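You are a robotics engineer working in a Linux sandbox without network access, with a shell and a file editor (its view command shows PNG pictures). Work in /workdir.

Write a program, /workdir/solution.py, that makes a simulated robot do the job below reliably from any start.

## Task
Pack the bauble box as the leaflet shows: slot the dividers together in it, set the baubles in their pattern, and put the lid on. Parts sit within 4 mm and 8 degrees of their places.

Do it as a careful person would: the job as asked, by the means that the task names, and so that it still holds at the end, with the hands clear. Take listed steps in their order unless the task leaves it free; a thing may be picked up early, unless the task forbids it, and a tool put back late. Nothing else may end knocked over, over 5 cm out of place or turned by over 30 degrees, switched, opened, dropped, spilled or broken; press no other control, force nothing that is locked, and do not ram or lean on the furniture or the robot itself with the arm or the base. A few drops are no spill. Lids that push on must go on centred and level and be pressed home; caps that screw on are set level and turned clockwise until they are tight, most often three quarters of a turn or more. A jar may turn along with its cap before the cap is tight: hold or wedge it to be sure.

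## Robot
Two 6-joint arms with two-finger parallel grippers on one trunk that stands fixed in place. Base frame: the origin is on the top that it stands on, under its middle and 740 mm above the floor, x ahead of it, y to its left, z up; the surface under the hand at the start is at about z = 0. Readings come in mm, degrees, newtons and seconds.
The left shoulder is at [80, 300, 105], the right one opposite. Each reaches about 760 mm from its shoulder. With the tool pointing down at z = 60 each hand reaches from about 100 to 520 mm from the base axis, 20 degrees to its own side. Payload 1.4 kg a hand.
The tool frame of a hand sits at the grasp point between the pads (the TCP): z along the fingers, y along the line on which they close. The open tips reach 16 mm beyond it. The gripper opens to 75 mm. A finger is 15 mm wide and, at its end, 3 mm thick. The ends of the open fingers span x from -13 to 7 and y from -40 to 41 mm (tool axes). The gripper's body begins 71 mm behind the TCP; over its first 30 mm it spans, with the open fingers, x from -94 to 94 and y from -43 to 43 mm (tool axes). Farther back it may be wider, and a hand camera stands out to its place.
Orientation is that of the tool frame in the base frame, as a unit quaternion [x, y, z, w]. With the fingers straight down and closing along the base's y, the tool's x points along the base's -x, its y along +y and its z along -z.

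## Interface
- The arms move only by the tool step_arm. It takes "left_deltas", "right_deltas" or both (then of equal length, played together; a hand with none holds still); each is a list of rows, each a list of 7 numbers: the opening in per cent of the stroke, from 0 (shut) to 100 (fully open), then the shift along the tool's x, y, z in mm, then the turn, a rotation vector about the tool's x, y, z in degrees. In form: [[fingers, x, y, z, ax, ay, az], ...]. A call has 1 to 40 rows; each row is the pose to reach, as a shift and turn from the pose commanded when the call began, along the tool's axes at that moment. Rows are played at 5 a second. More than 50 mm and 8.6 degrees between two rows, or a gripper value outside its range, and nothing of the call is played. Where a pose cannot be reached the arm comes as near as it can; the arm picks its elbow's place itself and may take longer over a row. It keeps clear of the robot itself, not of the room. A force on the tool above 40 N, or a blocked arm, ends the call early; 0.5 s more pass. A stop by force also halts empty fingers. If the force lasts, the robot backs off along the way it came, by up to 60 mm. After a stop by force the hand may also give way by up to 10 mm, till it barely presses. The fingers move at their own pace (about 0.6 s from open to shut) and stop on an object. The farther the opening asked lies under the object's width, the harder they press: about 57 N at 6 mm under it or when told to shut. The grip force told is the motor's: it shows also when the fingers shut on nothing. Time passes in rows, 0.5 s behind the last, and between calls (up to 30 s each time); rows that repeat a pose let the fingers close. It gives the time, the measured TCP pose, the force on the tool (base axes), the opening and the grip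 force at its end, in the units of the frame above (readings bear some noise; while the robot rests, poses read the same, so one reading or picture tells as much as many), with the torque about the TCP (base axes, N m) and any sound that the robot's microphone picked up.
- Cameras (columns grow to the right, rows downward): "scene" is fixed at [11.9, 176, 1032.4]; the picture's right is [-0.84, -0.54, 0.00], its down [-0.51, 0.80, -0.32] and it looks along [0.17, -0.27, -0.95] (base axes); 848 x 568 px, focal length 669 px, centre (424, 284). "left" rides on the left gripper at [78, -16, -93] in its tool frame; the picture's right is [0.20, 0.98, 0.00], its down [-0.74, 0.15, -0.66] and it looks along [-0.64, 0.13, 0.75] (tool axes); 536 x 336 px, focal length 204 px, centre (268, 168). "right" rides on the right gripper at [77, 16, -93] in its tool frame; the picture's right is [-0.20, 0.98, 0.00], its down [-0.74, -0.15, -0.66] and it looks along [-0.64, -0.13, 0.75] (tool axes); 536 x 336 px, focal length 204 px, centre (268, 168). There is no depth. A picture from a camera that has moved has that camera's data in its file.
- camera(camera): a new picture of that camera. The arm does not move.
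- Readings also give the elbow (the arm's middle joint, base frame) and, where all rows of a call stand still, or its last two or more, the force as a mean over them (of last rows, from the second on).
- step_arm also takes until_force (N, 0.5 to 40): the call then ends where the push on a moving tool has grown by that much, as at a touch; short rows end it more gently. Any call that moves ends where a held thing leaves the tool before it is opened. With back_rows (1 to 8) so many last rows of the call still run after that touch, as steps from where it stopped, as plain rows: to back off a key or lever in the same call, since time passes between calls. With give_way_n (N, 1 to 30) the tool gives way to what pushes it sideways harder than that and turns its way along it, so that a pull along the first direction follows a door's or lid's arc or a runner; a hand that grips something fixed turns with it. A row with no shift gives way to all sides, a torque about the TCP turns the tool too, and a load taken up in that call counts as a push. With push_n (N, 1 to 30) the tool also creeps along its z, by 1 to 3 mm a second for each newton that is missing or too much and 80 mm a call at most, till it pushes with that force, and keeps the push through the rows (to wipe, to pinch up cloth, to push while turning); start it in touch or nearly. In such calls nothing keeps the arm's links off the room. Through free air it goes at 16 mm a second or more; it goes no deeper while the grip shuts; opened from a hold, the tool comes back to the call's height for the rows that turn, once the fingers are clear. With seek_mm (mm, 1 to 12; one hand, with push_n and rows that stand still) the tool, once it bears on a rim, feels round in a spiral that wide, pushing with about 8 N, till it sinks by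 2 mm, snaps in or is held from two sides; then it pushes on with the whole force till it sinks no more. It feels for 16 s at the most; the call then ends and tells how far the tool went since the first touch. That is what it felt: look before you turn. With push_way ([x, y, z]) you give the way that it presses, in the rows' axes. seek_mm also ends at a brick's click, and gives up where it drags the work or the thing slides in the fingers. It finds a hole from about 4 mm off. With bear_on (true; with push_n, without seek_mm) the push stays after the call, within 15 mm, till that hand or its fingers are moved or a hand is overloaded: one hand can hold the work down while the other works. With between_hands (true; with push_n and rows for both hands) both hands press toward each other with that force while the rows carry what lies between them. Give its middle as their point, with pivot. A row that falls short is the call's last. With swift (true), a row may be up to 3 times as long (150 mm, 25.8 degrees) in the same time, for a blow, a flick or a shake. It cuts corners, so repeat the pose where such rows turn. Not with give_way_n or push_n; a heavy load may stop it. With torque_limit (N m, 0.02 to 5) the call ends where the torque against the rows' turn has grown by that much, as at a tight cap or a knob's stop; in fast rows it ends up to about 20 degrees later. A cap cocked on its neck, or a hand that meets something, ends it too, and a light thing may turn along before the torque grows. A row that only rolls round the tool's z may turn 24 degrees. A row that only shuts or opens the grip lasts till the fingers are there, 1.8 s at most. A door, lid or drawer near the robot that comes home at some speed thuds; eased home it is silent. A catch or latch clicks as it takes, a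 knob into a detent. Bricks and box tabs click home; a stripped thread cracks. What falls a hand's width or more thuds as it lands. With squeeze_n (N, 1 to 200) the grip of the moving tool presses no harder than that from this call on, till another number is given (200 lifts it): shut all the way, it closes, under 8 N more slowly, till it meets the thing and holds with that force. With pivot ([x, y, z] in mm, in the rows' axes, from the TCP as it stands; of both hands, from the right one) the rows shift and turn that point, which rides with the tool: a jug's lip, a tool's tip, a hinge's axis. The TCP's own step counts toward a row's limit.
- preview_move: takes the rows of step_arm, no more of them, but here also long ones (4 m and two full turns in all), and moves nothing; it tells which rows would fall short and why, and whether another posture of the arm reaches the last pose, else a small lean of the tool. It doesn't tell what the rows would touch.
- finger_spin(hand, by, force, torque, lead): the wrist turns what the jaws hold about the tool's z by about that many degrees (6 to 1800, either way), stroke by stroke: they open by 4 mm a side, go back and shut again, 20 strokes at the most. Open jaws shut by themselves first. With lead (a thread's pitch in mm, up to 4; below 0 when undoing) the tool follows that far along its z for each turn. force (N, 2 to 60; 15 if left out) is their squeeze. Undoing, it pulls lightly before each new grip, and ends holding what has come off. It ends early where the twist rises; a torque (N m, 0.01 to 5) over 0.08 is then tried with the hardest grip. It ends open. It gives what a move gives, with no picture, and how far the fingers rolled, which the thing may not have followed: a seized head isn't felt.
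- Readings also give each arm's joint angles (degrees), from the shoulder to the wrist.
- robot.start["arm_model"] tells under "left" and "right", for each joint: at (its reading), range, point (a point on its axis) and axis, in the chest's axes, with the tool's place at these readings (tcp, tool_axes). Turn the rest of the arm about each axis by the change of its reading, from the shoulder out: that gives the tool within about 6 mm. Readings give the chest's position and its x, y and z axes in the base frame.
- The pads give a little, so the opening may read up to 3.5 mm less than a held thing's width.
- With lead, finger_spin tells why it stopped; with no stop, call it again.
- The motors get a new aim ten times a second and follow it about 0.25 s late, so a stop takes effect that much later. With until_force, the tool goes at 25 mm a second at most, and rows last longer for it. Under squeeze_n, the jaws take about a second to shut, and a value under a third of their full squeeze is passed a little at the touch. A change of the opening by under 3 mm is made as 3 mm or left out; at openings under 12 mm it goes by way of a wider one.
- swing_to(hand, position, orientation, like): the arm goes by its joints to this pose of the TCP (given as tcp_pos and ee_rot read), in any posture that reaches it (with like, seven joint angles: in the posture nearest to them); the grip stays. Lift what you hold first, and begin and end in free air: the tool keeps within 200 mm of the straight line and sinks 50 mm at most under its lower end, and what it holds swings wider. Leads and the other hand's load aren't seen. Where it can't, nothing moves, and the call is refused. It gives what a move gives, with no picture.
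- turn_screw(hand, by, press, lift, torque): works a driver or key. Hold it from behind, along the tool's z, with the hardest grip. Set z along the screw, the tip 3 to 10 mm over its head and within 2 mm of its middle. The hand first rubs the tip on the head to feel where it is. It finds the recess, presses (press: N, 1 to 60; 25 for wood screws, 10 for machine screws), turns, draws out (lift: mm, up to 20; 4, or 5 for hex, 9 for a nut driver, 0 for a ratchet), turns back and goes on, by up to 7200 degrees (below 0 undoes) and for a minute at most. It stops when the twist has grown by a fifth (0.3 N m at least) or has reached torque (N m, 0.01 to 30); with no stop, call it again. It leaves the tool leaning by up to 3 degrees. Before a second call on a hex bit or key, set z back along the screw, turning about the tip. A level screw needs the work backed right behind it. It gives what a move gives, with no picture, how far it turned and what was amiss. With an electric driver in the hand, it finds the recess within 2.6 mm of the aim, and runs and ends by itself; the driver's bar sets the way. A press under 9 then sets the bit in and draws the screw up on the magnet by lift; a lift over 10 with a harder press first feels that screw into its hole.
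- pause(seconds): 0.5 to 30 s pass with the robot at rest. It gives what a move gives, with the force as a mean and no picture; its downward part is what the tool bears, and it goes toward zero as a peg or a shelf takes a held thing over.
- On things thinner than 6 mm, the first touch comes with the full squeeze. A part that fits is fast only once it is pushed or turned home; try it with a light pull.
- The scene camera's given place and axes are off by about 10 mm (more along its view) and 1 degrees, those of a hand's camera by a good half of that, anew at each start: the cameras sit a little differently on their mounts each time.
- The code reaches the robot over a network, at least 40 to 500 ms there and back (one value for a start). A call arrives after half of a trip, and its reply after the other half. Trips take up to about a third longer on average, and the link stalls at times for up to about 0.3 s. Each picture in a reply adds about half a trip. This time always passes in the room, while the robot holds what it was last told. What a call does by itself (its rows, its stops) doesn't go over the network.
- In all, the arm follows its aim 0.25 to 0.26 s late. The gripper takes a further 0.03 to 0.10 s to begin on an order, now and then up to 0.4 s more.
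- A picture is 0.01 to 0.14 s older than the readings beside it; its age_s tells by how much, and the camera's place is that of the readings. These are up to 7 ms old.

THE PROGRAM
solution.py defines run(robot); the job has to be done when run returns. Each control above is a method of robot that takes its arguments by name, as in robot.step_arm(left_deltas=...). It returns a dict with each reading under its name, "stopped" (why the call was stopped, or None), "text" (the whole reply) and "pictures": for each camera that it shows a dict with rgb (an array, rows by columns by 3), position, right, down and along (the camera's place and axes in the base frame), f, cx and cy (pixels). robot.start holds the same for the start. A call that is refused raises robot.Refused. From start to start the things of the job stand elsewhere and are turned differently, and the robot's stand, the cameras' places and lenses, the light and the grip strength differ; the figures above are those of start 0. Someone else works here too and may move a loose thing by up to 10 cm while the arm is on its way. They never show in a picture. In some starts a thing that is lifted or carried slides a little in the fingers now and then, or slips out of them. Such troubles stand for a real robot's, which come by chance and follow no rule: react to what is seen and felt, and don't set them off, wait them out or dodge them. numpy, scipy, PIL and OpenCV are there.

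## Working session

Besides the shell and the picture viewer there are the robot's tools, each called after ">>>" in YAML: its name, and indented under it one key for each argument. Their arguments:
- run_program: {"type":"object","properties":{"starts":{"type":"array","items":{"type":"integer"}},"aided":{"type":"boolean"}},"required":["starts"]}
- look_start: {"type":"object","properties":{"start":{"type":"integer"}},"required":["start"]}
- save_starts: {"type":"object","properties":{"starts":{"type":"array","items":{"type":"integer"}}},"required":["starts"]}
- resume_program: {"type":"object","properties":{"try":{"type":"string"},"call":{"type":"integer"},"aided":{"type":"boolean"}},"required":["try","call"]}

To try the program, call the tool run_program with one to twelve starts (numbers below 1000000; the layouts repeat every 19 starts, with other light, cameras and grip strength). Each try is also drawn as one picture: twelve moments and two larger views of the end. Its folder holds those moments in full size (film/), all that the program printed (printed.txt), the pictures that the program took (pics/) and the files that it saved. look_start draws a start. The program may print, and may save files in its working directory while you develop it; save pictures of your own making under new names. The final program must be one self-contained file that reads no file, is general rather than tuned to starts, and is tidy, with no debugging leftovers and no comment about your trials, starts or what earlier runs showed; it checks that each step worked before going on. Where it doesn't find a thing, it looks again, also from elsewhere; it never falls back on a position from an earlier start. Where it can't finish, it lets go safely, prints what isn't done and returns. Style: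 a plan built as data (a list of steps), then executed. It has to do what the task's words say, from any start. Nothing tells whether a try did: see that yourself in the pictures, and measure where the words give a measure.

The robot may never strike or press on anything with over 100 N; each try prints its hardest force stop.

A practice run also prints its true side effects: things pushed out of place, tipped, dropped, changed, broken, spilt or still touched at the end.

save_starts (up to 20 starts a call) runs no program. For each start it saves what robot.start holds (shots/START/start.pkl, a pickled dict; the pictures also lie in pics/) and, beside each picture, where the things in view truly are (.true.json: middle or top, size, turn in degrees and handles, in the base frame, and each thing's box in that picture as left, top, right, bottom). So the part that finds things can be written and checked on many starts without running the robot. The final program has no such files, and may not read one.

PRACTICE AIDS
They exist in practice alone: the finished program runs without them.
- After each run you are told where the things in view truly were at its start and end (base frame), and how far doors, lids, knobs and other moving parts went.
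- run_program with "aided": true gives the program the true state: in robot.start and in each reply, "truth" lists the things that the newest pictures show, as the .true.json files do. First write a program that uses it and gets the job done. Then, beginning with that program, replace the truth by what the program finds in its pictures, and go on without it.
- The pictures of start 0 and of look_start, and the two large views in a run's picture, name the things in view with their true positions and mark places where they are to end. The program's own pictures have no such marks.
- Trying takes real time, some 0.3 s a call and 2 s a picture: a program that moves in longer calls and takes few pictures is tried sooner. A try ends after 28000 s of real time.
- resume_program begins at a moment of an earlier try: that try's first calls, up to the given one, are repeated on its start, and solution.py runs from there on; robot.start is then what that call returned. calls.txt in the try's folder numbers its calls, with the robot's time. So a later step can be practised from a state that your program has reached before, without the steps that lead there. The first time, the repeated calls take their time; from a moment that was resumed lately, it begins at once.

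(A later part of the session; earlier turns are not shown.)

```bash
cd /workdir; ls runs/021_start3 | head -20; cd tmp; cat > ren.sh <<'E'
#!/bin/bash
# ./ren.sh 021 : links runs/021_startS as runs/21SS (number 21SS) for loadlog
for d in /workdir/runs/$1_start*; do s=${d##*start}; ln -sfn $d /workdir/runs/$((10#$1))$(printf %02d $((s%100)))_l; done
E
chmod +x ren.sh; ./ren.sh 021; ls ../runs | tail -14; for s in 3 4 7; do echo == $s; grep -B7 -A6 "PRINT.*missed" ../runs/021_start$s/dev.txt | cut -c1-200; done
```

```text
calls.txt
dev.txt
film
film.png
log.pkl
moves.pkl
pics
printed.txt
solution.py
state237.pkl
state447.pkl
2104_l
2105_l
2106_l
2107_l
2109_l
720_start3
820_start2
909_start5
910_start13
911_start0
912_start0
913_start5
916_start5
920_start11
== 3
 357.7 #226 p53   sits True (np.float64(6.139848245983857), np.float64(2.2404273563389796)) SLOT| est-true [-1.2 -2.1  0. ] tilt 0/0
 357.7 #226 p53 STEP gold bauble at the third side True
 360.6 #228 p54     refit True [ 137.7 -243.8   17.5] | est-true [-1.3 -1.8 -0.5] tilt 0/0 raw 2 ev 1.94 True 1.0 1.0 1.0
 360.6 #228 p54   inspect the gold bauble True [ 137.7 -243.8   17.5] | est-true [-1.3 -1.8 -0.5] tilt 0/0
 369.4 #231 p55     refit True [ 138.  -247.2   18.8] | est-true [-1.  -5.2  0.8] tilt 0/0 raw 2 ev 3.17 True 1.0 0.9 1.0
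 375.3 #236 p55      down [-0.   0.4  0.7]
 376.9 #237 p55   pick EXC left the gold bauble cost 5 rel 40 open 0.0 [ 75.   41.9  70.5  29.9  73.5 -19.2]
 376.9 #237 p55 PRINT gold bauble at the fourth side: the fingers missed the gold bauble
 386.9 #242 p56     refit True [ 160.  -235.7   17.6] | est-true [-0.6  0.9 -0.9] tilt 30/31 raw 30 ev 1.77 True 1.0 1.0 0.94
 386.9 #242 p56   inspect the gold bauble True [ 160.  -235.7   17.6] | est-true [-0.6  0.9 -0.9] tilt 30/31
 391.0 #244 p57     dimple [ 253.  -110.1   30. ] [ 250.  -108.1   30. ]
 393.9 #246 p58     refit True [ 160.5 -239.5   17.6] | est-true [-0.2 -2.9 -0.7] tilt 26/31 raw 26 ev 3.03 True 1.0 0.95 0.93
 398.7 #249 p58      down [-0.6 -0.3  0.4]
 401.4 #252 p59     held open 35.8 [-1.2 -0.5  9.4] | est-true [ 0.2 -2.2 -1.1] tilt 26/31 
== 4
 381.7 #201 p44   sits True (np.float64(2.8292309624572707), np.float64(2.430043923421931)) SLOT| est-true [ 0.1 -0.3  0. ] tilt 0/0
 381.7 #201 p44 STEP gold bauble at the second side True
 385.9 #203 p45     refit True [ 361.6 -120.5   30.1] | est-true [-0.4  0.5  0.1] tilt 0/0 raw 3 ev 2.21 True 1.0 1.0 1.0
 385.9 #203 p45   inspect the gold bauble True [ 361.6 -120.5   30.1] | est-true [-0.4  0.5  0.1] tilt 0/0
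 391.9 #205 p46     refit True [ 363.3 -121.1   30.1] | est-true [ 1.3 -0.1  0.1] tilt 0/0 raw 2 ev 3.26 True 1.0 0.92 1.0
 400.2 #210 p46      down [ 0.7 -0.8  0.9]
 402.0 #211 p46   pick EXC left the gold bauble cost 1 rel 30 open 0.0 [54.5 39.5 68.4 41.4 91.2  4.5]
 402.0 #211 p46 PRINT gold bauble at the third side: the fingers missed the gold bauble
 412.5 #216 p47     refit True [ 361.3 -119.5   29.9] | est-true [-0.7  0.5 -0.1] tilt 0/0 raw 1 ev 4.75 True 1.0 1.0 0.94
 412.5 #216 p47   inspect the gold bauble True [ 361.3 -119.5   29.9] | est-true [-0.7  0.5 -0.1] tilt 0/0
 418.0 #218 p48     refit True [ 363.4 -119.    30.4] | est-true [1.4 1.  0.4] tilt 0/0 raw 1 ev 6.64 True 1.0 0.93 0.93
 427.0 #224 p48      down [-0.8  0.2  0. ]
 429.9 #227 p49     held open 7.8 [17.1 -0.3 32.6] | est-true [0.1 0.4 0.8] tilt 0/3 
 432.8 #228 p49   pick None right the gold bauble cost 2 rel 31 open 7.8 [ 29.9   1.  108.4  41.1  89.2   0.1]
--
 772.4 #412 p89   sits True (np.float64(1.3473117424335825), np.float64(2.9861578354880853)) SLOT| est-true [-0.5  0.2  0. ] tilt 0/0
 772.4 #412 p89 STEP red bauble in the fourth corner True
 776.1 #414 p90     refit True [274.2 470.2  17.7] | est-true [0.2 0.2 1.7] tilt 0/0 dyaw 0.1 
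 776.1 #414 p90   inspect the pink lid True [274.2 470.2  17.7] | est-true [0.2 0.2 1.7] tilt 0/0 dyaw 0.1
 780.9 #416 p91     refit True [273.8 472.   17.7] | est-true [-0.1  1.8  1.7] tilt 0/0 dyaw 0.2 
 786.3 #418 p91      down [-0.   0.5 -1.4]
 789.1 #420 p91   pick EXC left the pink lid cost 1 rel 5 open 0.0 [-38.2   8.5 112.5  55.4  91.1   5.9]
 789.1 #420 p91 PRINT pink lid on the box: the fingers missed the pink lid
 797.5 #425 p92   inspect the pink lid False [273.8 472.   17.7] | est-true [-81.1 -16.2   1.7] tilt 0/0 dyaw 0.2
 800.7 #427 p93     refit True [354.7 487.6  17.6] | est-true [-0.3 -0.3  1.6] tilt 0/0 dyaw -0.1 
 800.7 #427 p93   inspect the pink lid True [354.7 487.6  17.6] | est-true [-0.3 -0.3  1.6] tilt 0/0 dyaw -0.1
 805.7 #429 p94     refit True [354.8 489.3  17.8] | est-true [-0.2  1.2  1.8] tilt 0/0 dyaw -0.1 
 812.3 #432 p94      down [ 0.3 -0.3 -0.7]
 815.0 #435 p95     held open 22.8 [ 3.   0.2 37.8] | est-true [0.1 1.  1.1] tilt 0/0 dyaw -0.1 
== 7
 478.2 #309 p69 STEP red bauble in the second corner True
 480.9 #311 p70     refit True [ 291.2 -184.1   30. ] | est-true [-0.8 -0.1  0. ] tilt 0/0 raw 0 ev 2.93 True 1.0 0.93 0.97
 480.9 #311 p70   inspect the red bauble True [ 291.2 -184.1   30. ] | est-true [-0.8 -0.1  0. ] tilt 0/0
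 489.2 #314 p71     refit True [ 292.7 -185.6   29.7] | est-true [ 0.7 -1.6 -0.3] tilt 0/0 raw 1 ev 4.08 True 1.0 0.87 0.92
 491.3 #315 p71       line come_down z 77 miss [-1.2  0.3 -7.2] [0.1 0.7 0. ] F [ 3.  -4.7  1.6]
 496.8 #321 p71      down [ 1.2 -1.5  1.1]
 498.1 #322 p71   pick EXC left the red bauble cost 1 rel 30 open 0.0 [65.4 41.2 64.2 43.8 86.9 -3.6]
 498.1 #322 p71 PRINT red bauble in the third corner: the fingers missed the red bauble
 508.2 #327 p72     refit True [ 292.9 -182.1   30.2] | est-true [-0.1  0.9  0.2] tilt 0/1 raw 1 ev 7.48 True 1.0 1.0 0.97
 508.2 #327 p72   inspect the red bauble True [ 292.9 -182.1   30.2] | est-true [-0.1  0.9  0.2] tilt 0/1
 511.9 #329 p73     refit True [ 292.7 -183.    31.2] | est-true [-0.3 -0.   1.2] tilt 0/1 raw 1 ev 9.62 True 1.0 0.8 0.93
 516.2 #332 p73      down [0.2 0.4 0. ]
 518.3 #335 p74     held open 7.8 [21.  -0.3 29.9] | est-true [-1.3 -0.2  0.8] tilt 0/0 
 520.5 #336 p74   pick None right the red bauble cost 2 rel 36 open 7.8 [ 29.6 -31.  132.1  43.7  90.   -0.5]
```

```bash
cd /workdir; sed -n '/STEP red divider in the second/,/STEP green divider in the second/p' runs/021_start6/dev.txt | cut -c1-200; for s in 3 4 5 6 7 9; do echo == $s; grep "wiggle\|slide_home z\|  !" runs/021_start$s/dev.txt | cut -c1-200 | head -12; done
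```

```text
 166.8 #81 p21 STEP red divider in the second guides True
 170.1 #82 p21    ! None head pan, tilt: [20.2, 56.1]
 170.1 #83 p22     refit True [413.8 -20.3   6. ] | est-true [ 1.8 -0.3  0. ] tilt 0/0 dyaw 0.3 
 170.1 #83 p22   inspect the green divider True [413.8 -20.3   6. ] | est-true [ 1.8 -0.3  0. ] tilt 0/0 dyaw 0.3
 175.1 #84 p22    ! None head pan, tilt: [20.2, 56.1]
 175.1 #85 p23     refit False [413.8 -20.3   6. ] | est-true [ 1.8 -0.3  0. ] tilt 0/0 dyaw 0.3 
 177.9 #86 p23    ! None head pan, tilt: [20.2, 56.1]
 177.9 #86 p23       line come_down z 59 miss [-0.5  0.6 -3.8] [ 0.3  0.4 -0.2] F [ 5.2 -4.8  0.8]
 178.9 #87 p23    ! None head pan, tilt: [20.2, 56.1]
 180.0 #88 p23    ! None head pan, tilt: [20.2, 56.1]
 181.7 #89 p23    ! None head pan, tilt: [20.2, 56.1]
 182.7 #90 p23    ! None head pan, tilt: [20.2, 56.1]
 182.7 #90 p23      down [0.  0.2 1.5]
 184.3 #91 p23    ! None head pan, tilt: [20.2, 56.1]
 184.3 #92 p24     held open 1.6 [ 3.3  0.  40.5] | est-true [ 1.7 -0.3  0. ] tilt 0/0 dyaw 0.4 fit [-1.6  3.1 -0.5 -3.  -1.   2.9] sup 0.54 [ 0 17 15  0  8 18]
 187.3 #93 p24    ! None head pan, tilt: [20.2, 56.1]
 187.3 #93 p24   pick None left the green divider cost 5 rel 15 open 1.3 [ 41.9  45.1  45.1  80.5  78.4 -46.7]
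 190.6 #94 p24    ! None head pan, tilt: [20.2, 56.1]
 190.6 #95 p25     held open 1.3 [ 3.3  0.  40.5] | est-true [ 1.  -0.2  2.8] tilt 0/1 dyaw 0.8 fit [-0.3 -0.  -0.1  0.4 -0.  -0.8] sup 0.82 [ 0 23 13  5  7 13]
 190.6 #95 p25   over True [ 30.9  -4.8 112.6  59.1  94.7  20.2]
 192.5 #96 p25    ! None head pan, tilt: [20.2, 56.1]
 194.2 #97 p25    ! None head pan, tilt: [20.2, 56.1]
 196.1 #98 p25    ! None head pan, tilt: [20.2, 56.1]
 198.2 #99 p25    ! None head pan, tilt: [20.2, 56.1]
 199.8 #100 p25    ! None head pan, tilt: [20.2, 56.1]
 199.8 #100 p25       line slide_home z 44 miss [-0.4 -0.1  4.8] [0.1 0.2 0. ] F [ 0.2 -1.   7. ]
 202.7 #101 p25    ! None head pan, tilt: [20.2, 56.1]
 202.7 #101 p25       line wiggle z 44 miss [ 1.1 -0.8  4.2] [-0.1 -0.7 -0.1] F [ 2.1 -0.4  3.4]
 205.6 #102 p25    ! None head pan, tilt: [20.2, 56.1]
 205.6 #102 p25       line wiggle z 44 miss [ 4.3 -3.2  3.6] [ 0.2 -1.   0.1] F [ 2.5 -1.4  2.5]
 207.4 #103 p25    ! None head pan, tilt: [20.2, 56.1]
 208.7 #104 p25    ! None head pan, tilt: [20.2, 56.1]
 208.7 #104 p25       press [299.7 158.4  46.8] after [300.1 158.3  47.3]
 208.7 #104 p25   slide_home False
 211.1 #105 p25    ! None head pan, tilt: [20.2, 56.1]
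 213.0 #106 p25    ! None head pan, tilt: [20.2, 56.1]
 213.0 #107 p26     held open 1.3 [ 3.3  0.  40.5] | est-true [ 1.3 -1.   2.9] tilt 1/2 dyaw 0.1 fit [-0.3 -0.1 -0.1  0.3 -0.  -0.9] sup 0.76 [ 0 23 13  5  4 11]
 213.0 #107 p26   over True [ 30.6  -4.8 113.3  59.3  94.3  20.2]
 214.8 #108 p26    ! None head pan, tilt: [20.2, 56.1]
 216.5 #109 p26    ! None head pan, tilt: [20.2, 56.1]
 218.3 #110 p26    ! None head pan, tilt: [20.2, 56.1]
 220.4 #111 p26    ! None head pan, tilt: [20.2, 56.1]
 222.1 #112 p26    ! None head pan, tilt: [20.2, 56.1]
 222.1 #112 p26       line slide_home z 44 miss [ 0.1 -0.   4.5] [-0.1  0.  -0. ] F [-0.5 -0.7  5.8]
 225.0 #113 p26    ! None head pan, tilt: [20.2, 56.1]
 225.0 #113 p26       line wiggle z 44 miss [ 2.1 -1.7  4.4] [ 0.4 -0.5 -0.1] F [ 3.2 -1.4  3.3]
 227.8 #114 p26    ! None head pan, tilt: [20.2, 56.1]
 227.8 #114 p26       line wiggle z 44 miss [ 3.7 -3.6  3.9] [ 0.2 -1.1  0.1] F [ 3.5 -1.5  1.5]
 229.7 #115 p26    ! None head pan, tilt: [20.2, 56.1]
 230.9 #116 p26    ! None head pan, tilt: [20.2, 56.1]
 230.9 #116 p26       press [303.2 154.4  46.8] after [303.8 154.5  47.3]
 230.9 #116 p26   slide_home False
 233.4 #117 p26    ! None head pan, tilt: [20.2, 56.1]
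 235.3 #118 p26    ! None head pan, tilt: [20.2, 56.1]
 235.3 #119 p27     held open 1.3 [ 3.3  0.  40.5] | est-true [ 0.5 -1.6  3. ] tilt 1/2 dyaw -0.3 fit [-0.3  0.1 -0.1  0.3 -0.1 -0.8] sup 0.74 [ 0 23 13  5  3 11]
 235.3 #119 p27   over True [ 30.8  -4.  112.   59.3  94.4  20.1]
 237.3 #120 p27    ! None head pan, tilt: [20.2, 56.1]
 238.4 #121 p27    ! None head pan, tilt: [20.2, 56.1]
 240.2 #122 p27    ! None head pan, tilt: [20.2, 56.1]
 242.1 #123 p27    ! None head pan, tilt: [20.2, 56.1]
 244.2 #124 p27    ! None head pan, tilt: [20.2, 56.1]
 245.8 #125 p27    ! None head pan, tilt: [20.2, 56.1]
 245.8 #125 p27       line slide_home z 44 miss [ 0.5 -0.6  4.2] [ 0.1 -0.   0.1] F [ 0.7 -1.2  7.6]
 248.7 #126 p27    ! None head pan, tilt: [20.2, 56.1]
 248.7 #126 p27       line wiggle z 44 miss [ 2.3 -0.9  3.9] [-0.1 -0.7  0.1] F [ 2.7 -1.8  2.6]
 250.6 #127 p27    ! None head pan, tilt: [20.2, 56.1]
 251.8 #128 p27    ! None head pan, tilt: [20.2, 56.1]
 251.8 #128 p27       press [305.5 153.6  47. ] after [305.9 153.4  47.4]
 251.8 #128 p27   slide_home False
 254.3 #129 p27    ! None head pan, tilt: [20.2, 56.1]
 256.2 #130 p27    ! None head pan, tilt: [20.2, 56.1]
 256.2 #131 p28     held open 1.3 [ 3.3  0.  40.5] | est-true [ 0.6 -1.2  3.1] tilt 0/1 dyaw 0.1 fit [-0.3  0.2 -0.   0.3 -0.1 -0.8] sup 0.78 [ 0 23 13  5  5 12]
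 256.2 #131 p28   over True [ 31.1  -3.  111.1  59.1  94.6  20.7]
 258.1 #132 p28    ! None head pan, tilt: [20.2, 56.1]
 259.2 #133 p28    ! None head pan, tilt: [20.2, 56.1]
 260.8 #134 p28    ! None head pan, tilt: [20.2, 56.1]
 262.7 #135 p28    ! None head pan, tilt: [20.2, 56.1]
 264.8 #136 p28    ! None head pan, tilt: [20.2, 56.1]
 266.4 #137 p28    ! None head pan, tilt: [20.2, 56.1]
 266.4 #137 p28       line slide_home z 44 miss [ 0.2 -0.4  4.2] [-0.  -0.1 -0. ] F [ 0.2 -0.7  6.1]
 269.3 #138 p28    ! None head pan, tilt: [20.2, 56.1]
 269.3 #138 p28       line wiggle z 44 miss [ 1.9 -1.2  3.7] [ 0.3 -0.8  0.1] F [ 3.2 -1.8  4.5]
 271.1 #139 p28    ! None head pan, tilt: [20.2, 56.1]
 272.4 #140 p28    ! None head pan, tilt: [20.2, 56.1]
 272.4 #140 p28       press [306.9 152.6  46.7] after [307.4 152.4  47.3]
 272.4 #140 p28   slide_home False
 274.9 #141 p28    ! None head pan, tilt: [20.2, 56.1]
 278.1 #142 p28    ! None head pan, tilt: [20.2, 56.1]
 278.1 #143 p29     held open 1.3 [ 3.3  0.  40.5] | est-true [ 0.3 -1.8  2.3] tilt 0/1 dyaw 0.4 fit [-0.4  0.3 -0.   0.2 -0.1 -0.6] sup 0.95 [ 0 22 16  5 11 20]
 281.0 #144 p29    ! None head pan, tilt: [20.2, 56.1]
 282.7 #145 p29    ! None head pan, tilt: [20.2, 56.1]
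 282.7 #145 p29       line come_down z 46 miss [ 0.  -0.8  4.2] [ 0.2  0.1 -0.1] F [ 5.8 -4.6  4.4]
 283.7 #146 p29    ! None head pan, tilt: [20.2, 56.1]
 284.8 #147 p29    ! None head pan, tilt: [20.2, 56.1]
 284.8 #147 p29      down [-0.4 -0.4  2.8]
 286.4 #148 p29    ! None head pan, tilt: [20.2, 56.1]
 288.2 #149 p29    ! None head pan, tilt: [20.2, 56.1]
 288.2 #149 p29   put_down None
 288.2 #149 p29 PRINT green divider in the first notches: the green divider in the first notches doesn't go in
 290.0 #150 p29    ! None head pan, tilt: [20.2, 56.1]
 294.5 #151 p29    ! None head pan, tilt: [20.2, 56.1]
 298.6 #152 p29    ! None head pan, tilt: [20.2, 56.1]
 298.6 #153 p30     refit True [413.9 -20.4   6. ] | est-true [ 1.9 -0.4  0. ] tilt 0/0 dyaw 0.4 
 298.6 #153 p30   inspect the green divider True [413.9 -20.4   6. ] | est-true [ 1.9 -0.4  0. ] tilt 0/0 dyaw 0.4
 303.3 #154 p30    ! None head pan, tilt: [20.2, 56.1]
 303.3 #155 p31     refit False [413.9 -20.4   6. ] | est-true [ 1.9 -0.4  0. ] tilt 0/0 dyaw 0.4 
 306.1 #156 p31    ! None head pan, tilt: [20.2, 56.1]
 306.1 #156 p31       line come_down z 59 miss [-0.5  0.2 -4.4] [ 0.6  0.6 -0.2] F [ 5.1 -4.7  1.8]
 307.2 #157 p31    ! None head pan, tilt: [20.2, 56.1]
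 308.2 #158 p31    ! None head pan, tilt: [20.2, 56.1]
 309.3 #159 p31    ! None head pan, tilt: [20.2, 56.1]
 311.2 #160 p31    ! None head pan, tilt: [20.2, 56.1]
 312.2 #161 p31    ! None head pan, tilt: [20.2, 56.1]
 312.2 #161 p31      down [-0.3  0.1  1.1]
 313.8 #162 p31    ! None head pan, tilt: [20.2, 56.1]
 313.8 #163 p32     held open 1.6 [ 3.   0.  40.2] | est-true [ 1.7 -0.4  0. ] tilt 0/0 dyaw 0.4 fit [-1.9  3.6 -0.5 -3.1 -1.2  3.4] sup 0.50 [ 0 17 15  0  8 18]
 316.8 #164 p32    ! None head pan, tilt: [20.2, 56.1]
 316.8 #164 p32   pick None left the green divider cost 5 rel 15 open 1.6 [ 41.9  45.4  44.2  81.   78.4 -46.7]
 320.1 #165 p32    ! None head pan, tilt: [20.2, 56.1]
 320.1 #166 p33     held open 1.6 [ 3.   0.  40.2] | est-true [ 1.4 -1.3  1.1] tilt 0/0 dyaw 0.1 fit [-0.2  0.6 -0.  -0.1 -0.2  1.3] sup 0.76 [ 0 23 14  2  3 11]
 320.1 #166 p33   over True [ 31.1  -2.3 110.1  59.3  95.   20.7]
 321.9 #167 p33    ! None head pan, tilt: [20.2, 56.1]
 323.0 #168 p33    ! None head pan, tilt: [20.2, 56.1]
 324.0 #169 p33    ! None head pan, tilt: [20.2, 56.1]
 325.1 #170 p33    ! None head pan, tilt: [20.2, 56.1]
 326.8 #171 p33    ! None head pan, tilt: [20.2, 56.1]
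 328.6 #172 p33    ! None head pan, tilt: [20.2, 56.1]
 330.5 #173 p33    ! None head pan, tilt: [20.2, 56.1]
 332.1 #174 p33    ! None head pan, tilt: [20.2, 56.1]
 334.0 #175 p33    ! None head pan, tilt: [20.2, 56.1]
 335.2 #176 p33    ! None head pan, tilt: [20.2, 56.1]
 335.2 #176 p33       press [307.1 152.6  43.9] after [307.6 152.4  44.6]
 335.2 #176 p33   slide_home True
 336.3 #177 p33    ! None head pan, tilt: [20.2, 56.1]
 338.2 #178 p33    ! None head pan, tilt: [20.2, 56.1]
 341.3 #179 p33    ! None head pan, tilt: [20.2, 56.1]
 341.3 #180 p34   sits True (array([-0.5, -0.1]), np.float64(0.926829268292683)) SLOT| est-true [-0.1 -0.1  0. ] tilt 0/0 dyaw 0.0
 341.3 #180 p34 STEP green divider in the first notches True
 345.7 #181 p34    ! None head pan, tilt: [20.2, 56.1]
 345.7 #182 p35     refit True [461.8 -20.4   6. ] | est-true [ 1.8 -0.4  0. ] tilt 0/0 dyaw 0.3 
 345.7 #182 p35   inspect the green divider True [461.8 -20.4   6. ] | est-true [ 1.8 -0.4  0. ] tilt 0/0 dyaw 0.3
 350.8 #183 p35    ! None head pan, tilt: [20.2, 56.1]
 350.8 #184 p36     refit False [461.8 -20.4   6. ] | est-true [ 1.8 -0.4  0. ] tilt 0/0 dyaw 0.3 
 353.6 #185 p36    ! None head pan, tilt: [20.2, 56.1]
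 353.6 #185 p36       line come_down z 58 miss [-0.6  0.7 -4.7] [ 0.2  0.3 -0.1] F [ 7.6 -4.5  1. ]
 354.8 #186 p36    ! None head pan, tilt: [20.2, 56.1]
 356.4 #187 p36    ! None head pan, tilt: [20.2, 56.1]
 356.4 #187 p36      down [-0.4  0.6  0.6]
 357.5 #188 p36    ! None head pan, tilt: [20.2, 56.1]
 357.5 #189 p37     held open 1.6 [ 9.7  0.  36.3] | est-true [ 1.7 -0.4  0. ] tilt 0/0 dyaw 0.4 fit None sup 0.25 [ 0 25  7  0  0  0]
 360.5 #190 p37    ! None head pan, tilt: [20.2, 56.1]
 360.5 #190 p37   pick None left the green divider cost 8 rel 25 open 1.6 [ 35.5  50.7  36.8  78.5  69.4 -51.3]
 364.0 #191 p37    ! None head pan, tilt: [20.2, 56.1]
 364.0 #192 p38     held open 1.6 [ 9.7  0.  36.3] | est-true [ 1.2 -1.3  0.2] tilt 0/1 dyaw 0.2 fit [-0.1  1.  -0.1 -0.5 -0.2  1.5] sup 0.78 [ 0 37  9  5  7  6]
 364.0 #192 p38   over True [ 23.2 -14.  122.3  48.6  95.2  12.3]
 365.9 #193 p38    ! None head pan, tilt: [20.2, 56.1]
 367.0 #194 p38    ! None head pan, tilt: [20.2, 56.1]
 368.1 #195 p38    ! None head pan, tilt: [20.2, 56.1]
 369.2 #196 p38    ! None head pan, tilt: [20.2, 56.1]
 370.9 #197 p38    ! None head pan, tilt: [20.2, 56.1]
 372.7 #198 p38    ! None head pan, tilt: [20.2, 56.1]
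 374.8 #199 p38    ! None head pan, tilt: [20.2, 56.1]
 376.5 #200 p38    ! None head pan, tilt: [20.2, 56.1]
 378.3 #201 p38    ! None head pan, tilt: [20.2, 56.1]
 379.6 #202 p38    ! None head pan, tilt: [20.2, 56.1]
 379.6 #202 p38       press [315.5 198.5  40.9] after [316.2 198.4  41.8]
 379.6 #202 p38   slide_home True
 381.1 #203 p38    ! None head pan, tilt: [20.2, 56.1]
 383.2 #204 p38    ! None head pan, tilt: [20.2, 56.1]
 386.9 #205 p38    ! None head pan, tilt: [20.2, 56.1]
 386.9 #206 p39   sits True (array([-0.6, -0.3]), np.float64(0.94)) SLOT| est-true [-0.9  1.1  0. ] tilt 0/0 dyaw 0.0
 386.9 #206 p39 STEP green divider in the second notches True
== 3
 162.1 #96 p24       line slide_home z 96 miss [-0.4 -0.2 -4.6] [ 0.1  0.5 -0. ] F [-0.7 -0.2  1.2]
 198.7 #120 p29       line slide_home z 98 miss [-0.9 -0.9 -4.1] [ 0.1  0.6 -0. ] F [7.  9.1 2.4]
== 4
== 5
 245.9 #128 p34       line slide_home z 84 miss [-0.6 -0.6 -3.9] [ 0.4  0.3 -0.2] F [3.7 5.7 1. ]
== 6
   1.0 #1 p0    ! None head pan, tilt: [20.2, 56.1]
   2.1 #2 p0    ! None head pan, tilt: [20.2, 56.1]
   4.6 #3 p0    ! None head pan, tilt: [20.2, 56.1]
   7.3 #4 p0    ! None head pan, tilt: [20.2, 56.1]
  10.9 #6 p1    ! None head pan, tilt: [20.2, 56.1]
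  14.2 #8 p2    ! None head pan, tilt: [20.2, 56.1]
  20.3 #10 p3    ! None head pan, tilt: [20.2, 56.1]
  23.0 #11 p3    ! None head pan, tilt: [20.2, 56.1]
  28.9 #13 p4    ! None head pan, tilt: [20.2, 56.1]
  30.2 #14 p4    ! None head pan, tilt: [20.2, 56.1]
  34.3 #15 p4    ! None head pan, tilt: [20.2, 56.1]
  39.8 #17 p5    ! None head pan, tilt: [20.2, 56.1]
== 7
 156.5 #94 p23       line slide_home z 88 miss [-0.1  0.3  4.6] [ 0.2 -0.6  0. ] F [-3.3 -5.5 -2.4]
 159.2 #95 p23       line wiggle z 88 miss [ 0.1 -0.9 -4. ] [-0.2  0.8 -0.2] F [2.7 5.8 1.4]
 160.8 #96 p23       line slide_home z 74 miss [-0.9 -1.  -6.1] [-0.4  0.8  0.2] F [-0.7 -4.2 -2.3]
 162.2 #97 p23       line slide_home z 57 miss [-0.8 -1.5 -4.3] [-0.3  0.8  0. ] F [2.4 2.3 0.4]
 191.1 #117 p28       line slide_home z 98 miss [-0.5 -0.8 -3.9] [-0.3  0.7  0.1] F [ 5.5 10.9  3.6]
 196.0 #122 p28       line slide_home z 86 miss [ 0.1 -0.6 -5. ] [-0.1  0.8  0.1] F [0.9 0.5 0.5]
 197.5 #123 p28       line slide_home z 72 miss [-1.  -0.4 -4.8] [-0.4  0.6  0. ] F [1.1 1.4 0.6]
 199.1 #124 p28       line slide_home z 55 miss [-0.1 -0.6 -4. ] [-0.1  0.8  0.2] F [5.5 8.1 2. ]
== 9
 152.3 #86 p23       line slide_home z 96 miss [-1.2 -1.  -3.6] [ 0.   0.4 -0.4] F [ 4.4 10.1  3.8]
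```

```bash
cd /workdir && wc -l src/*.py && cat build.sh
```

```text
   240 src/arm.py
   207 src/bauble.py
    85 src/box.py
   115 src/calib.py
   129 src/dev.py
    65 src/divider.py
    41 src/exp.py
   128 src/fit.py
   182 src/hands.py
   143 src/job.py
   171 src/kin.py
    35 src/lid.py
    38 src/plan.py
    23 src/probe.py
    47 src/solids.py
   276 src/things.py
    26 src/tips.py
   127 src/view.py
   310 src/world.py
  2388 total
#!/bin/bash
# usage: build.sh [extra files...]
cd /workdir/src; cat $(cat ORDER) > /workdir/solution.py; cd /workdir
for f in "$@"; do cat $f >> solution.py; done
python3 -m py_compile solution.py && wc -l solution.py
```

```bash
cd /workdir && cat src/job.py src/hands.py
```

```text
class Step:
    """One step of the leaflet: a part, and its place in the box's frame."""

    def __init__(self, kind, colour, where, x, y, z, yaw=0.0):
        self.kind, self.colour, self.place = kind, colour, flat_pose(x, y, z, yaw)
        self.name = f"{colour} {kind.NAME} {where}"


CELLS = 2 * LANE
PLAN = [
    Step(Divider, "red", "in the first guides", 0, -LANE, BOX_FLOOR),
    Step(Divider, "red", "in the second guides", 0, LANE, BOX_FLOOR),
    Step(Divider, "green", "in the first notches", -LANE, 0, BOX_FLOOR, 90),
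    Step(Divider, "green", "in the second notches", LANE, 0, BOX_FLOOR, 90),
    Step(Bauble, "silver", "in the middle", 0, 0, IN_BOX),
    Step(Bauble, "gold", "at the first side", CELLS, 0, IN_BOX),
    Step(Bauble, "gold", "at the second side", 0, CELLS, IN_BOX),
    Step(Bauble, "gold", "at the third side", -CELLS, 0, IN_BOX),
    Step(Bauble, "gold", "at the fourth side", 0, -CELLS, IN_BOX),
    Step(Bauble, "red", "in the first corner", CELLS, CELLS, IN_BOX),
    Step(Bauble, "red", "in the second corner", -CELLS, CELLS, IN_BOX),
    Step(Bauble, "red", "in the third corner", -CELLS, -CELLS, IN_BOX),
    Step(Bauble, "red", "in the fourth corner", CELLS, -CELLS, IN_BOX),
    Step(Lid, "pink", "on the box", 0, 0, LID_SEAT),
]
TRIES = 8


def choose(world, step):
    """A loose part for a step, freshly looked at."""
    for _ in range(6):
        if not world.search(lambda: world.known(step.kind, step.colour)):
            break
        known, goal = world.known(step.kind, step.colour), apply(world.box, step.place[:3, 3])
        strays = [thing for thing in known if world.in_box(thing.place)]
        thing = min(strays or known, key=lambda thing: 1000 * thing.failures + np.linalg.norm(thing.place - goal))
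        if world.inspect(thing):
            return thing
    raise Failure(f"no {step.colour} {step.kind.NAME} is to be found")


def relay(world, bauble, goal):
    """Moves a bauble into an empty dimple, turning its cap up on the way; false if there is no such move."""
    others = [thing.place for thing in world.loose if thing is not bauble]
    dimples = [dimple for dimple in world.dimples if all(np.linalg.norm(dimple - place) > 30 for place in others)]
    for grasp, dimple in plan_relay(world, bauble, goal, dimples)[:4]:
        if np.linalg.norm(dimple - bauble.place) > 10.0:
            dimple = empty_dimple(world.look_at(dimple, (170, 200, 240)), dimple)
        if dimple is not None:
            pick(world, grasp)
            pose, _ = righting(world, grasp.arm, bauble, grasp.in_hand[:3, 2], dimple + 0.5 * UP)
            put_down(world, grasp, moved(pose, dimple + 0.5 * UP - apply(pose, grasp.in_hand[:3, 3])))
            return True
    return False


def fetch(world, step):
    """Gets a step's part into a hand that can also set it in its place."""
    thing = choose(world, step)
    for _ in range(4):
        goal = world.box @ step.place
        grasp = plan_grasp(world, thing, goal)
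        if step.kind is Bauble and (grasp is None or thing.tilt > 20.0) and relay(world, thing, goal):
            if not world.inspect(thing):
                break
        elif grasp is not None:
            pick(world, grasp)
            return grasp
        else:
            break
    thing.failures += 1
    raise Failure(f"no hand can take the {step.colour} {step.kind.NAME} to its place")


def deliver(world, step, grasp):
    """Sets a held part in its place, or back where it came from if that can't be done."""
    arm = grasp.arm
    for _ in range(4):
        put = bring_over(world, grasp, step.place)
        if put is None:
            break
        if step.kind.set_in(arm, put):
            let_go(grasp)
            world.packed[step] = grasp.thing
            return
        rise(arm)
    put_down(world, grasp, grasp.origin @ inverse(grasp.in_hand))
    raise Failure(f"the {step.name} doesn't go in")


def check(world, step):
    """Looks whether a part sits in its place; if it doesn't, it counts as loose again."""
    thing = world.packed[step]
    if not thing.sits(world, step.place):
        world.loose.append(world.packed.pop(step))
        raise Failure(f"the {step.name} doesn't sit right")


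def recover(world):
    """Gets both hands up and away, holding only what they still have, and looks for what was dropped."""
    dropped = False
    for arm in world.arms.values():
        if arm.held and not arm.held.holding():
            arm.held.thing.lay(arm.pose @ arm.held.in_hand)
            world.lose(arm.held.thing)
            arm.held, dropped = None, True
        if not arm.held and arm.opening < 16.0:
            arm.set_grip(18.0)
        rise(arm)
    for arm in world.arms.values():
        if not arm.held:
            world.park(arm)
    if dropped:
        world.look_at_box()
        world.search(world.all_known)


def do(world, step):
    for attempt in range(TRIES):
        try:
            if attempt:
                recover(world)
            if step not in world.packed:
                held = [arm.held for arm in world.arms.values() if arm.held]
                deliver(world, step, held[0] if held else fetch(world, step))
            check(world, step)
            return True
        except (Failure, world.robot.Refused) as trouble:
            print(f"{step.name}: {trouble}")
    return False


def run(robot):
    world = World(robot, PLAN)
    world.survey()
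    for step in PLAN:
        if not do(world, step):
            break
    for arm in world.arms.values():
        world.park(arm)
    print("not done:", [step.name for step in PLAN if step not in world.packed])


ROUND_THE_BALL = Jaws(50.0, 46.0, 10, 30.0, 40.0)


class Grasp:
    """An arm's grasp on a part: first as planned, then as held."""

    def __init__(self, arm, thing, pose, jaws, cost):
        self.arm, self.thing, self.jaws, self.cost = arm, thing, jaws, cost
        self.in_hand, self.origin = inverse(pose) @ thing.pose, thing.pose

    def balls(self):
        return np.c_[apply(self.in_hand, self.thing.COVER[:, :3]), self.thing.COVER[:, 3]]

    def holding(self):
        return self.jaws.least < self.arm.opening < self.jaws.most

    def look(self):
        """A picture with the part in the hand, which also tells how it sits there now."""
        view = self.arm.look()
        if not self.holding():
            raise Failure(f"{self.thing.name} has slipped out")
        self.in_hand = self.thing.in_hand(view, self.in_hand)
        view.hide(apply(view.tool @ self.in_hand, self.thing.CORNERS))
        return view


def plan_grasp(world, thing, goal):
    """The best grasp that takes a part from where it is to a goal, or None."""
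    (holds, costs), grasps = thing.holds(), []
    takes, puts = (pose @ thing.SAME[:, None] @ holds for pose in (thing.pose, goal))
    for arm in world.arms.values():
        solids = world.beside(arm, thing)
        total = effort(arm, takes, thing.lift(thing.pose), solids, thing.JAWS.open) + costs + thing.shunned(takes)
        if np.isfinite(total.min()):
            total += effort(arm, puts, thing.lift(goal), solids, thing.JAWS.release).min(axis=0)
            grasps.append(Grasp(arm, thing, takes[np.unravel_index(np.argmin(total), total.shape)], thing.JAWS, total.min()))
    return min((grasp for grasp in grasps if np.isfinite(grasp.cost)), key=lambda grasp: grasp.cost, default=None)


def round_the_ball(world, arm, bauble, centre, opening):
    """Tool poses with the fingers on both sides of a ball, and their costs."""
    heading, pitch = grid(range(0, 360, 10), range(-45, 56, 5))
    turn = hand_turn(heading, pitch)
    poses = frame(turn, centre - turn @ [0.0, 0.0, 9.0])
    return poses, effort(arm, poses, bauble.lift(frame(None, centre)), world.beside(arm, bauble), opening) + (pitch / 30) ** 2


def righting(world, arm, bauble, caps, dimple):
    """For caps given in the tool frame, the best tool pose at a dimple and its cost, with the tilt that is left."""
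    poses, costs = round_the_ball(world, arm, bauble, dimple, ROUND_THE_BALL.release)
    total = costs + 1.5 * np.degrees(np.arccos(np.clip(caps @ poses[:, 2, :3].T, -1, 1)))
    return poses[np.argmin(total, axis=-1)], total.min(axis=-1)


def plan_relay(world, bauble, goal, dimples):
    """A grasp round a bauble, and the dimple to set it into, more upright and in reach for its way to the goal."""
    start, options = bauble.pose, []
    takes = {arm: round_the_ball(world, arm, bauble, bauble.place, ROUND_THE_BALL.open) for arm in world.arms.values()}
    for dimple in dimples:
        bauble.pose = frame(None, dimple)
        onward = plan_grasp(world, bauble, goal)
        bauble.pose = start
        for arm, (poses, costs) in takes.items():
            caps = bauble.axis @ poses[:, :3, :3]
            total = costs + righting(world, arm, bauble, caps, dimple)[1] + 300.0 * ramp(np.abs(caps[:, 1]), 0.55, 1.0)
            total += bauble.shunned(poses) + (onward.cost if onward else 100.0)
            options.append((Grasp(arm, bauble, poses[np.argmin(total)], ROUND_THE_BALL, total.min()), dimple))
    return sorted((option for option in options if np.isfinite(option[0].cost)), key=lambda option: option[0].cost)


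def rise(arm):
    """Lifts a hand straight up until it is above everything, or as far as it can go."""
    balls = arm.balls(arm.opening)
    wanted = ALL_BELOW + 4.0 - (apply(arm.pose, balls[:, :3])[:, 2] - balls[:, 3]).min()
    for height in np.arange(wanted, 2.0, -6.0):
        if arm.margin(arm.chain.solve(arm.above(arm.pose, height))) > 0.0:
            if not arm.line(arm.above(arm.pose, height), pace=10, free=False):
                raise Failure(f"the {arm.side} arm stopped: {arm.stopped}")
            return


def come_down(arm, pose, *stations):
    """Lowers the tool onto a pose, lining it up at these heights above it; false if something is in the way."""
    for height in (*stations, 0.0):
        stage = arm.above(pose, height)
        arm.line(stage, pace=9 if height else 5, free=height > 12.0)
        if arm.pose[2, 3] > stage[2, 3] + 8.0:
            return False
        arm.settle(stage, *((0.8, 2.5, 3) if height else (0.9, 1.5, 2)))
    return np.linalg.norm(arm.pose[:3, 3] - pose[:3, 3]) < 5.5


def pick(world, grasp):
    """Takes a part up, after a last look at it from just above."""
    arm, thing = grasp.arm, grasp.thing
    arm.grip = grasp.jaws.open
    world.go(arm, arm.above(thing.pose @ inverse(grasp.in_hand), thing.lift(thing.pose)))
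    view = arm.look()
    if not thing.refit(world, view) and thing.missing(view, world.around(thing)):
        world.lose(thing)
        raise Failure(f"{thing.name} is gone")
    if np.linalg.norm(thing.place - grasp.origin[:3, 3]) > 8.0 or angle_between(grasp.origin[:3, 2], thing.pose[:3, 2]) > 12.0:
        raise Failure(f"{thing.name} doesn't lie as it did")
    pose = moved(grasp.origin @ inverse(grasp.in_hand), thing.place - grasp.origin[:3, 3])
    thing.tried.append(pose)
    if not come_down(arm, pose, 14.0):
        raise Failure(f"the fingers don't get down to {thing.name}")
    arm.set_grip(0.0, squeeze_n=grasp.jaws.squeeze)
    if not grasp.holding():
        raise Failure(f"the fingers missed {thing.name}")
    grasp.origin, grasp.in_hand = thing.pose, thing.clamped(inverse(arm.pose) @ thing.pose)
    arm.held = grasp
    world.loose.remove(thing)
    thing.tried.pop()
    grasp.look()
    arm.line(arm.above(arm.pose, thing.lift(thing.pose)), pace=10, free=False)
    if not grasp.holding():
        raise Failure(f"{thing.name} has slipped out")


def bring_over(world, grasp, place):
    """Brings a held part above its place in the box, and gives the tool pose that sets it there."""
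    arm, thing = grasp.arm, grasp.thing
    for _ in range(5):
        goal = world.box @ place
        puts = goal @ thing.SAME @ inverse(grasp.in_hand)
        costs = effort(arm, puts, thing.lift(goal), world.beside(arm), grasp.jaws.release)
        if not np.isfinite(costs.min()):
            return None
        way = np.argmin(costs + 0.5 * travel(arm.joints, arm.chain.solve(puts)))
        world.go(arm, arm.above(puts[way], thing.lift(goal)))
        box = world.see_box(grasp.look())
        if box is None:
            world.look_at_box()
            continue
        put = moved(world.box @ place @ thing.SAME[way], box[:3] @ place[:, 3] - (world.box @ place)[:3, 3]) @ inverse(grasp.in_hand)
        if (np.linalg.norm(offset_from(puts[way], put).reshape(2, 3), axis=1) < [4.0, 8.0]).all():
            return put
    raise Failure("the box doesn't keep still under the hand")


def wiggle(arm, pose, radius):
    """Feels round in a small circle, bearing lightly on what is in the way, and goes on down to a pose."""
    middle = moved(pose, max(arm.pose[2, 3] - 5.0 - pose[2, 3], 0.0) * UP)
    arm.line(*[moved(middle, radius * rz(angle)[:, 0]) for angle in range(0, 361, 60)], pose, pace=4, free=False)


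def slide_home(arm, put, free_height, stages, force):
    """Lowers a part that has to find its way in; false if it stays caught above its place."""
    arm.line(arm.above(put, free_height))
    arm.settle(arm.above(put, free_height), 0.6, 2.5, 4)
    for height in stages:
        stage = arm.above(put, height)
        arm.line(stage, pace=4, free=False)
        for radius in (1.5, 2.5, 4.0, None):
            if arm.pose[2, 3] < stage[2, 3] + 4.0:
                break
            if radius is None:
                return False
            wiggle(arm, stage, radius)
    return arm.press(force)[2, 3] < put[2, 3] + 2.5


def let_go(grasp):
    grasp.arm.set_grip(grasp.jaws.release)
    grasp.arm.held = None
    rise(grasp.arm)


def put_down(world, grasp, pose):
    """Sets a held part down outside the box, with the tool at a pose."""
    arm, thing = grasp.arm, grasp.thing
    world.go(arm, arm.above(pose, thing.lift(pose @ grasp.in_hand)))
    centre = apply(pose, grasp.in_hand[:3, 3])
    grasp.look()
    pose = moved(pose, centre - apply(pose, grasp.in_hand[:3, 3]))
    come_down(arm, pose, 14.0)
    thing.lay(arm.pose @ grasp.in_hand)
    world.loose.append(thing)
    let_go(grasp)
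```

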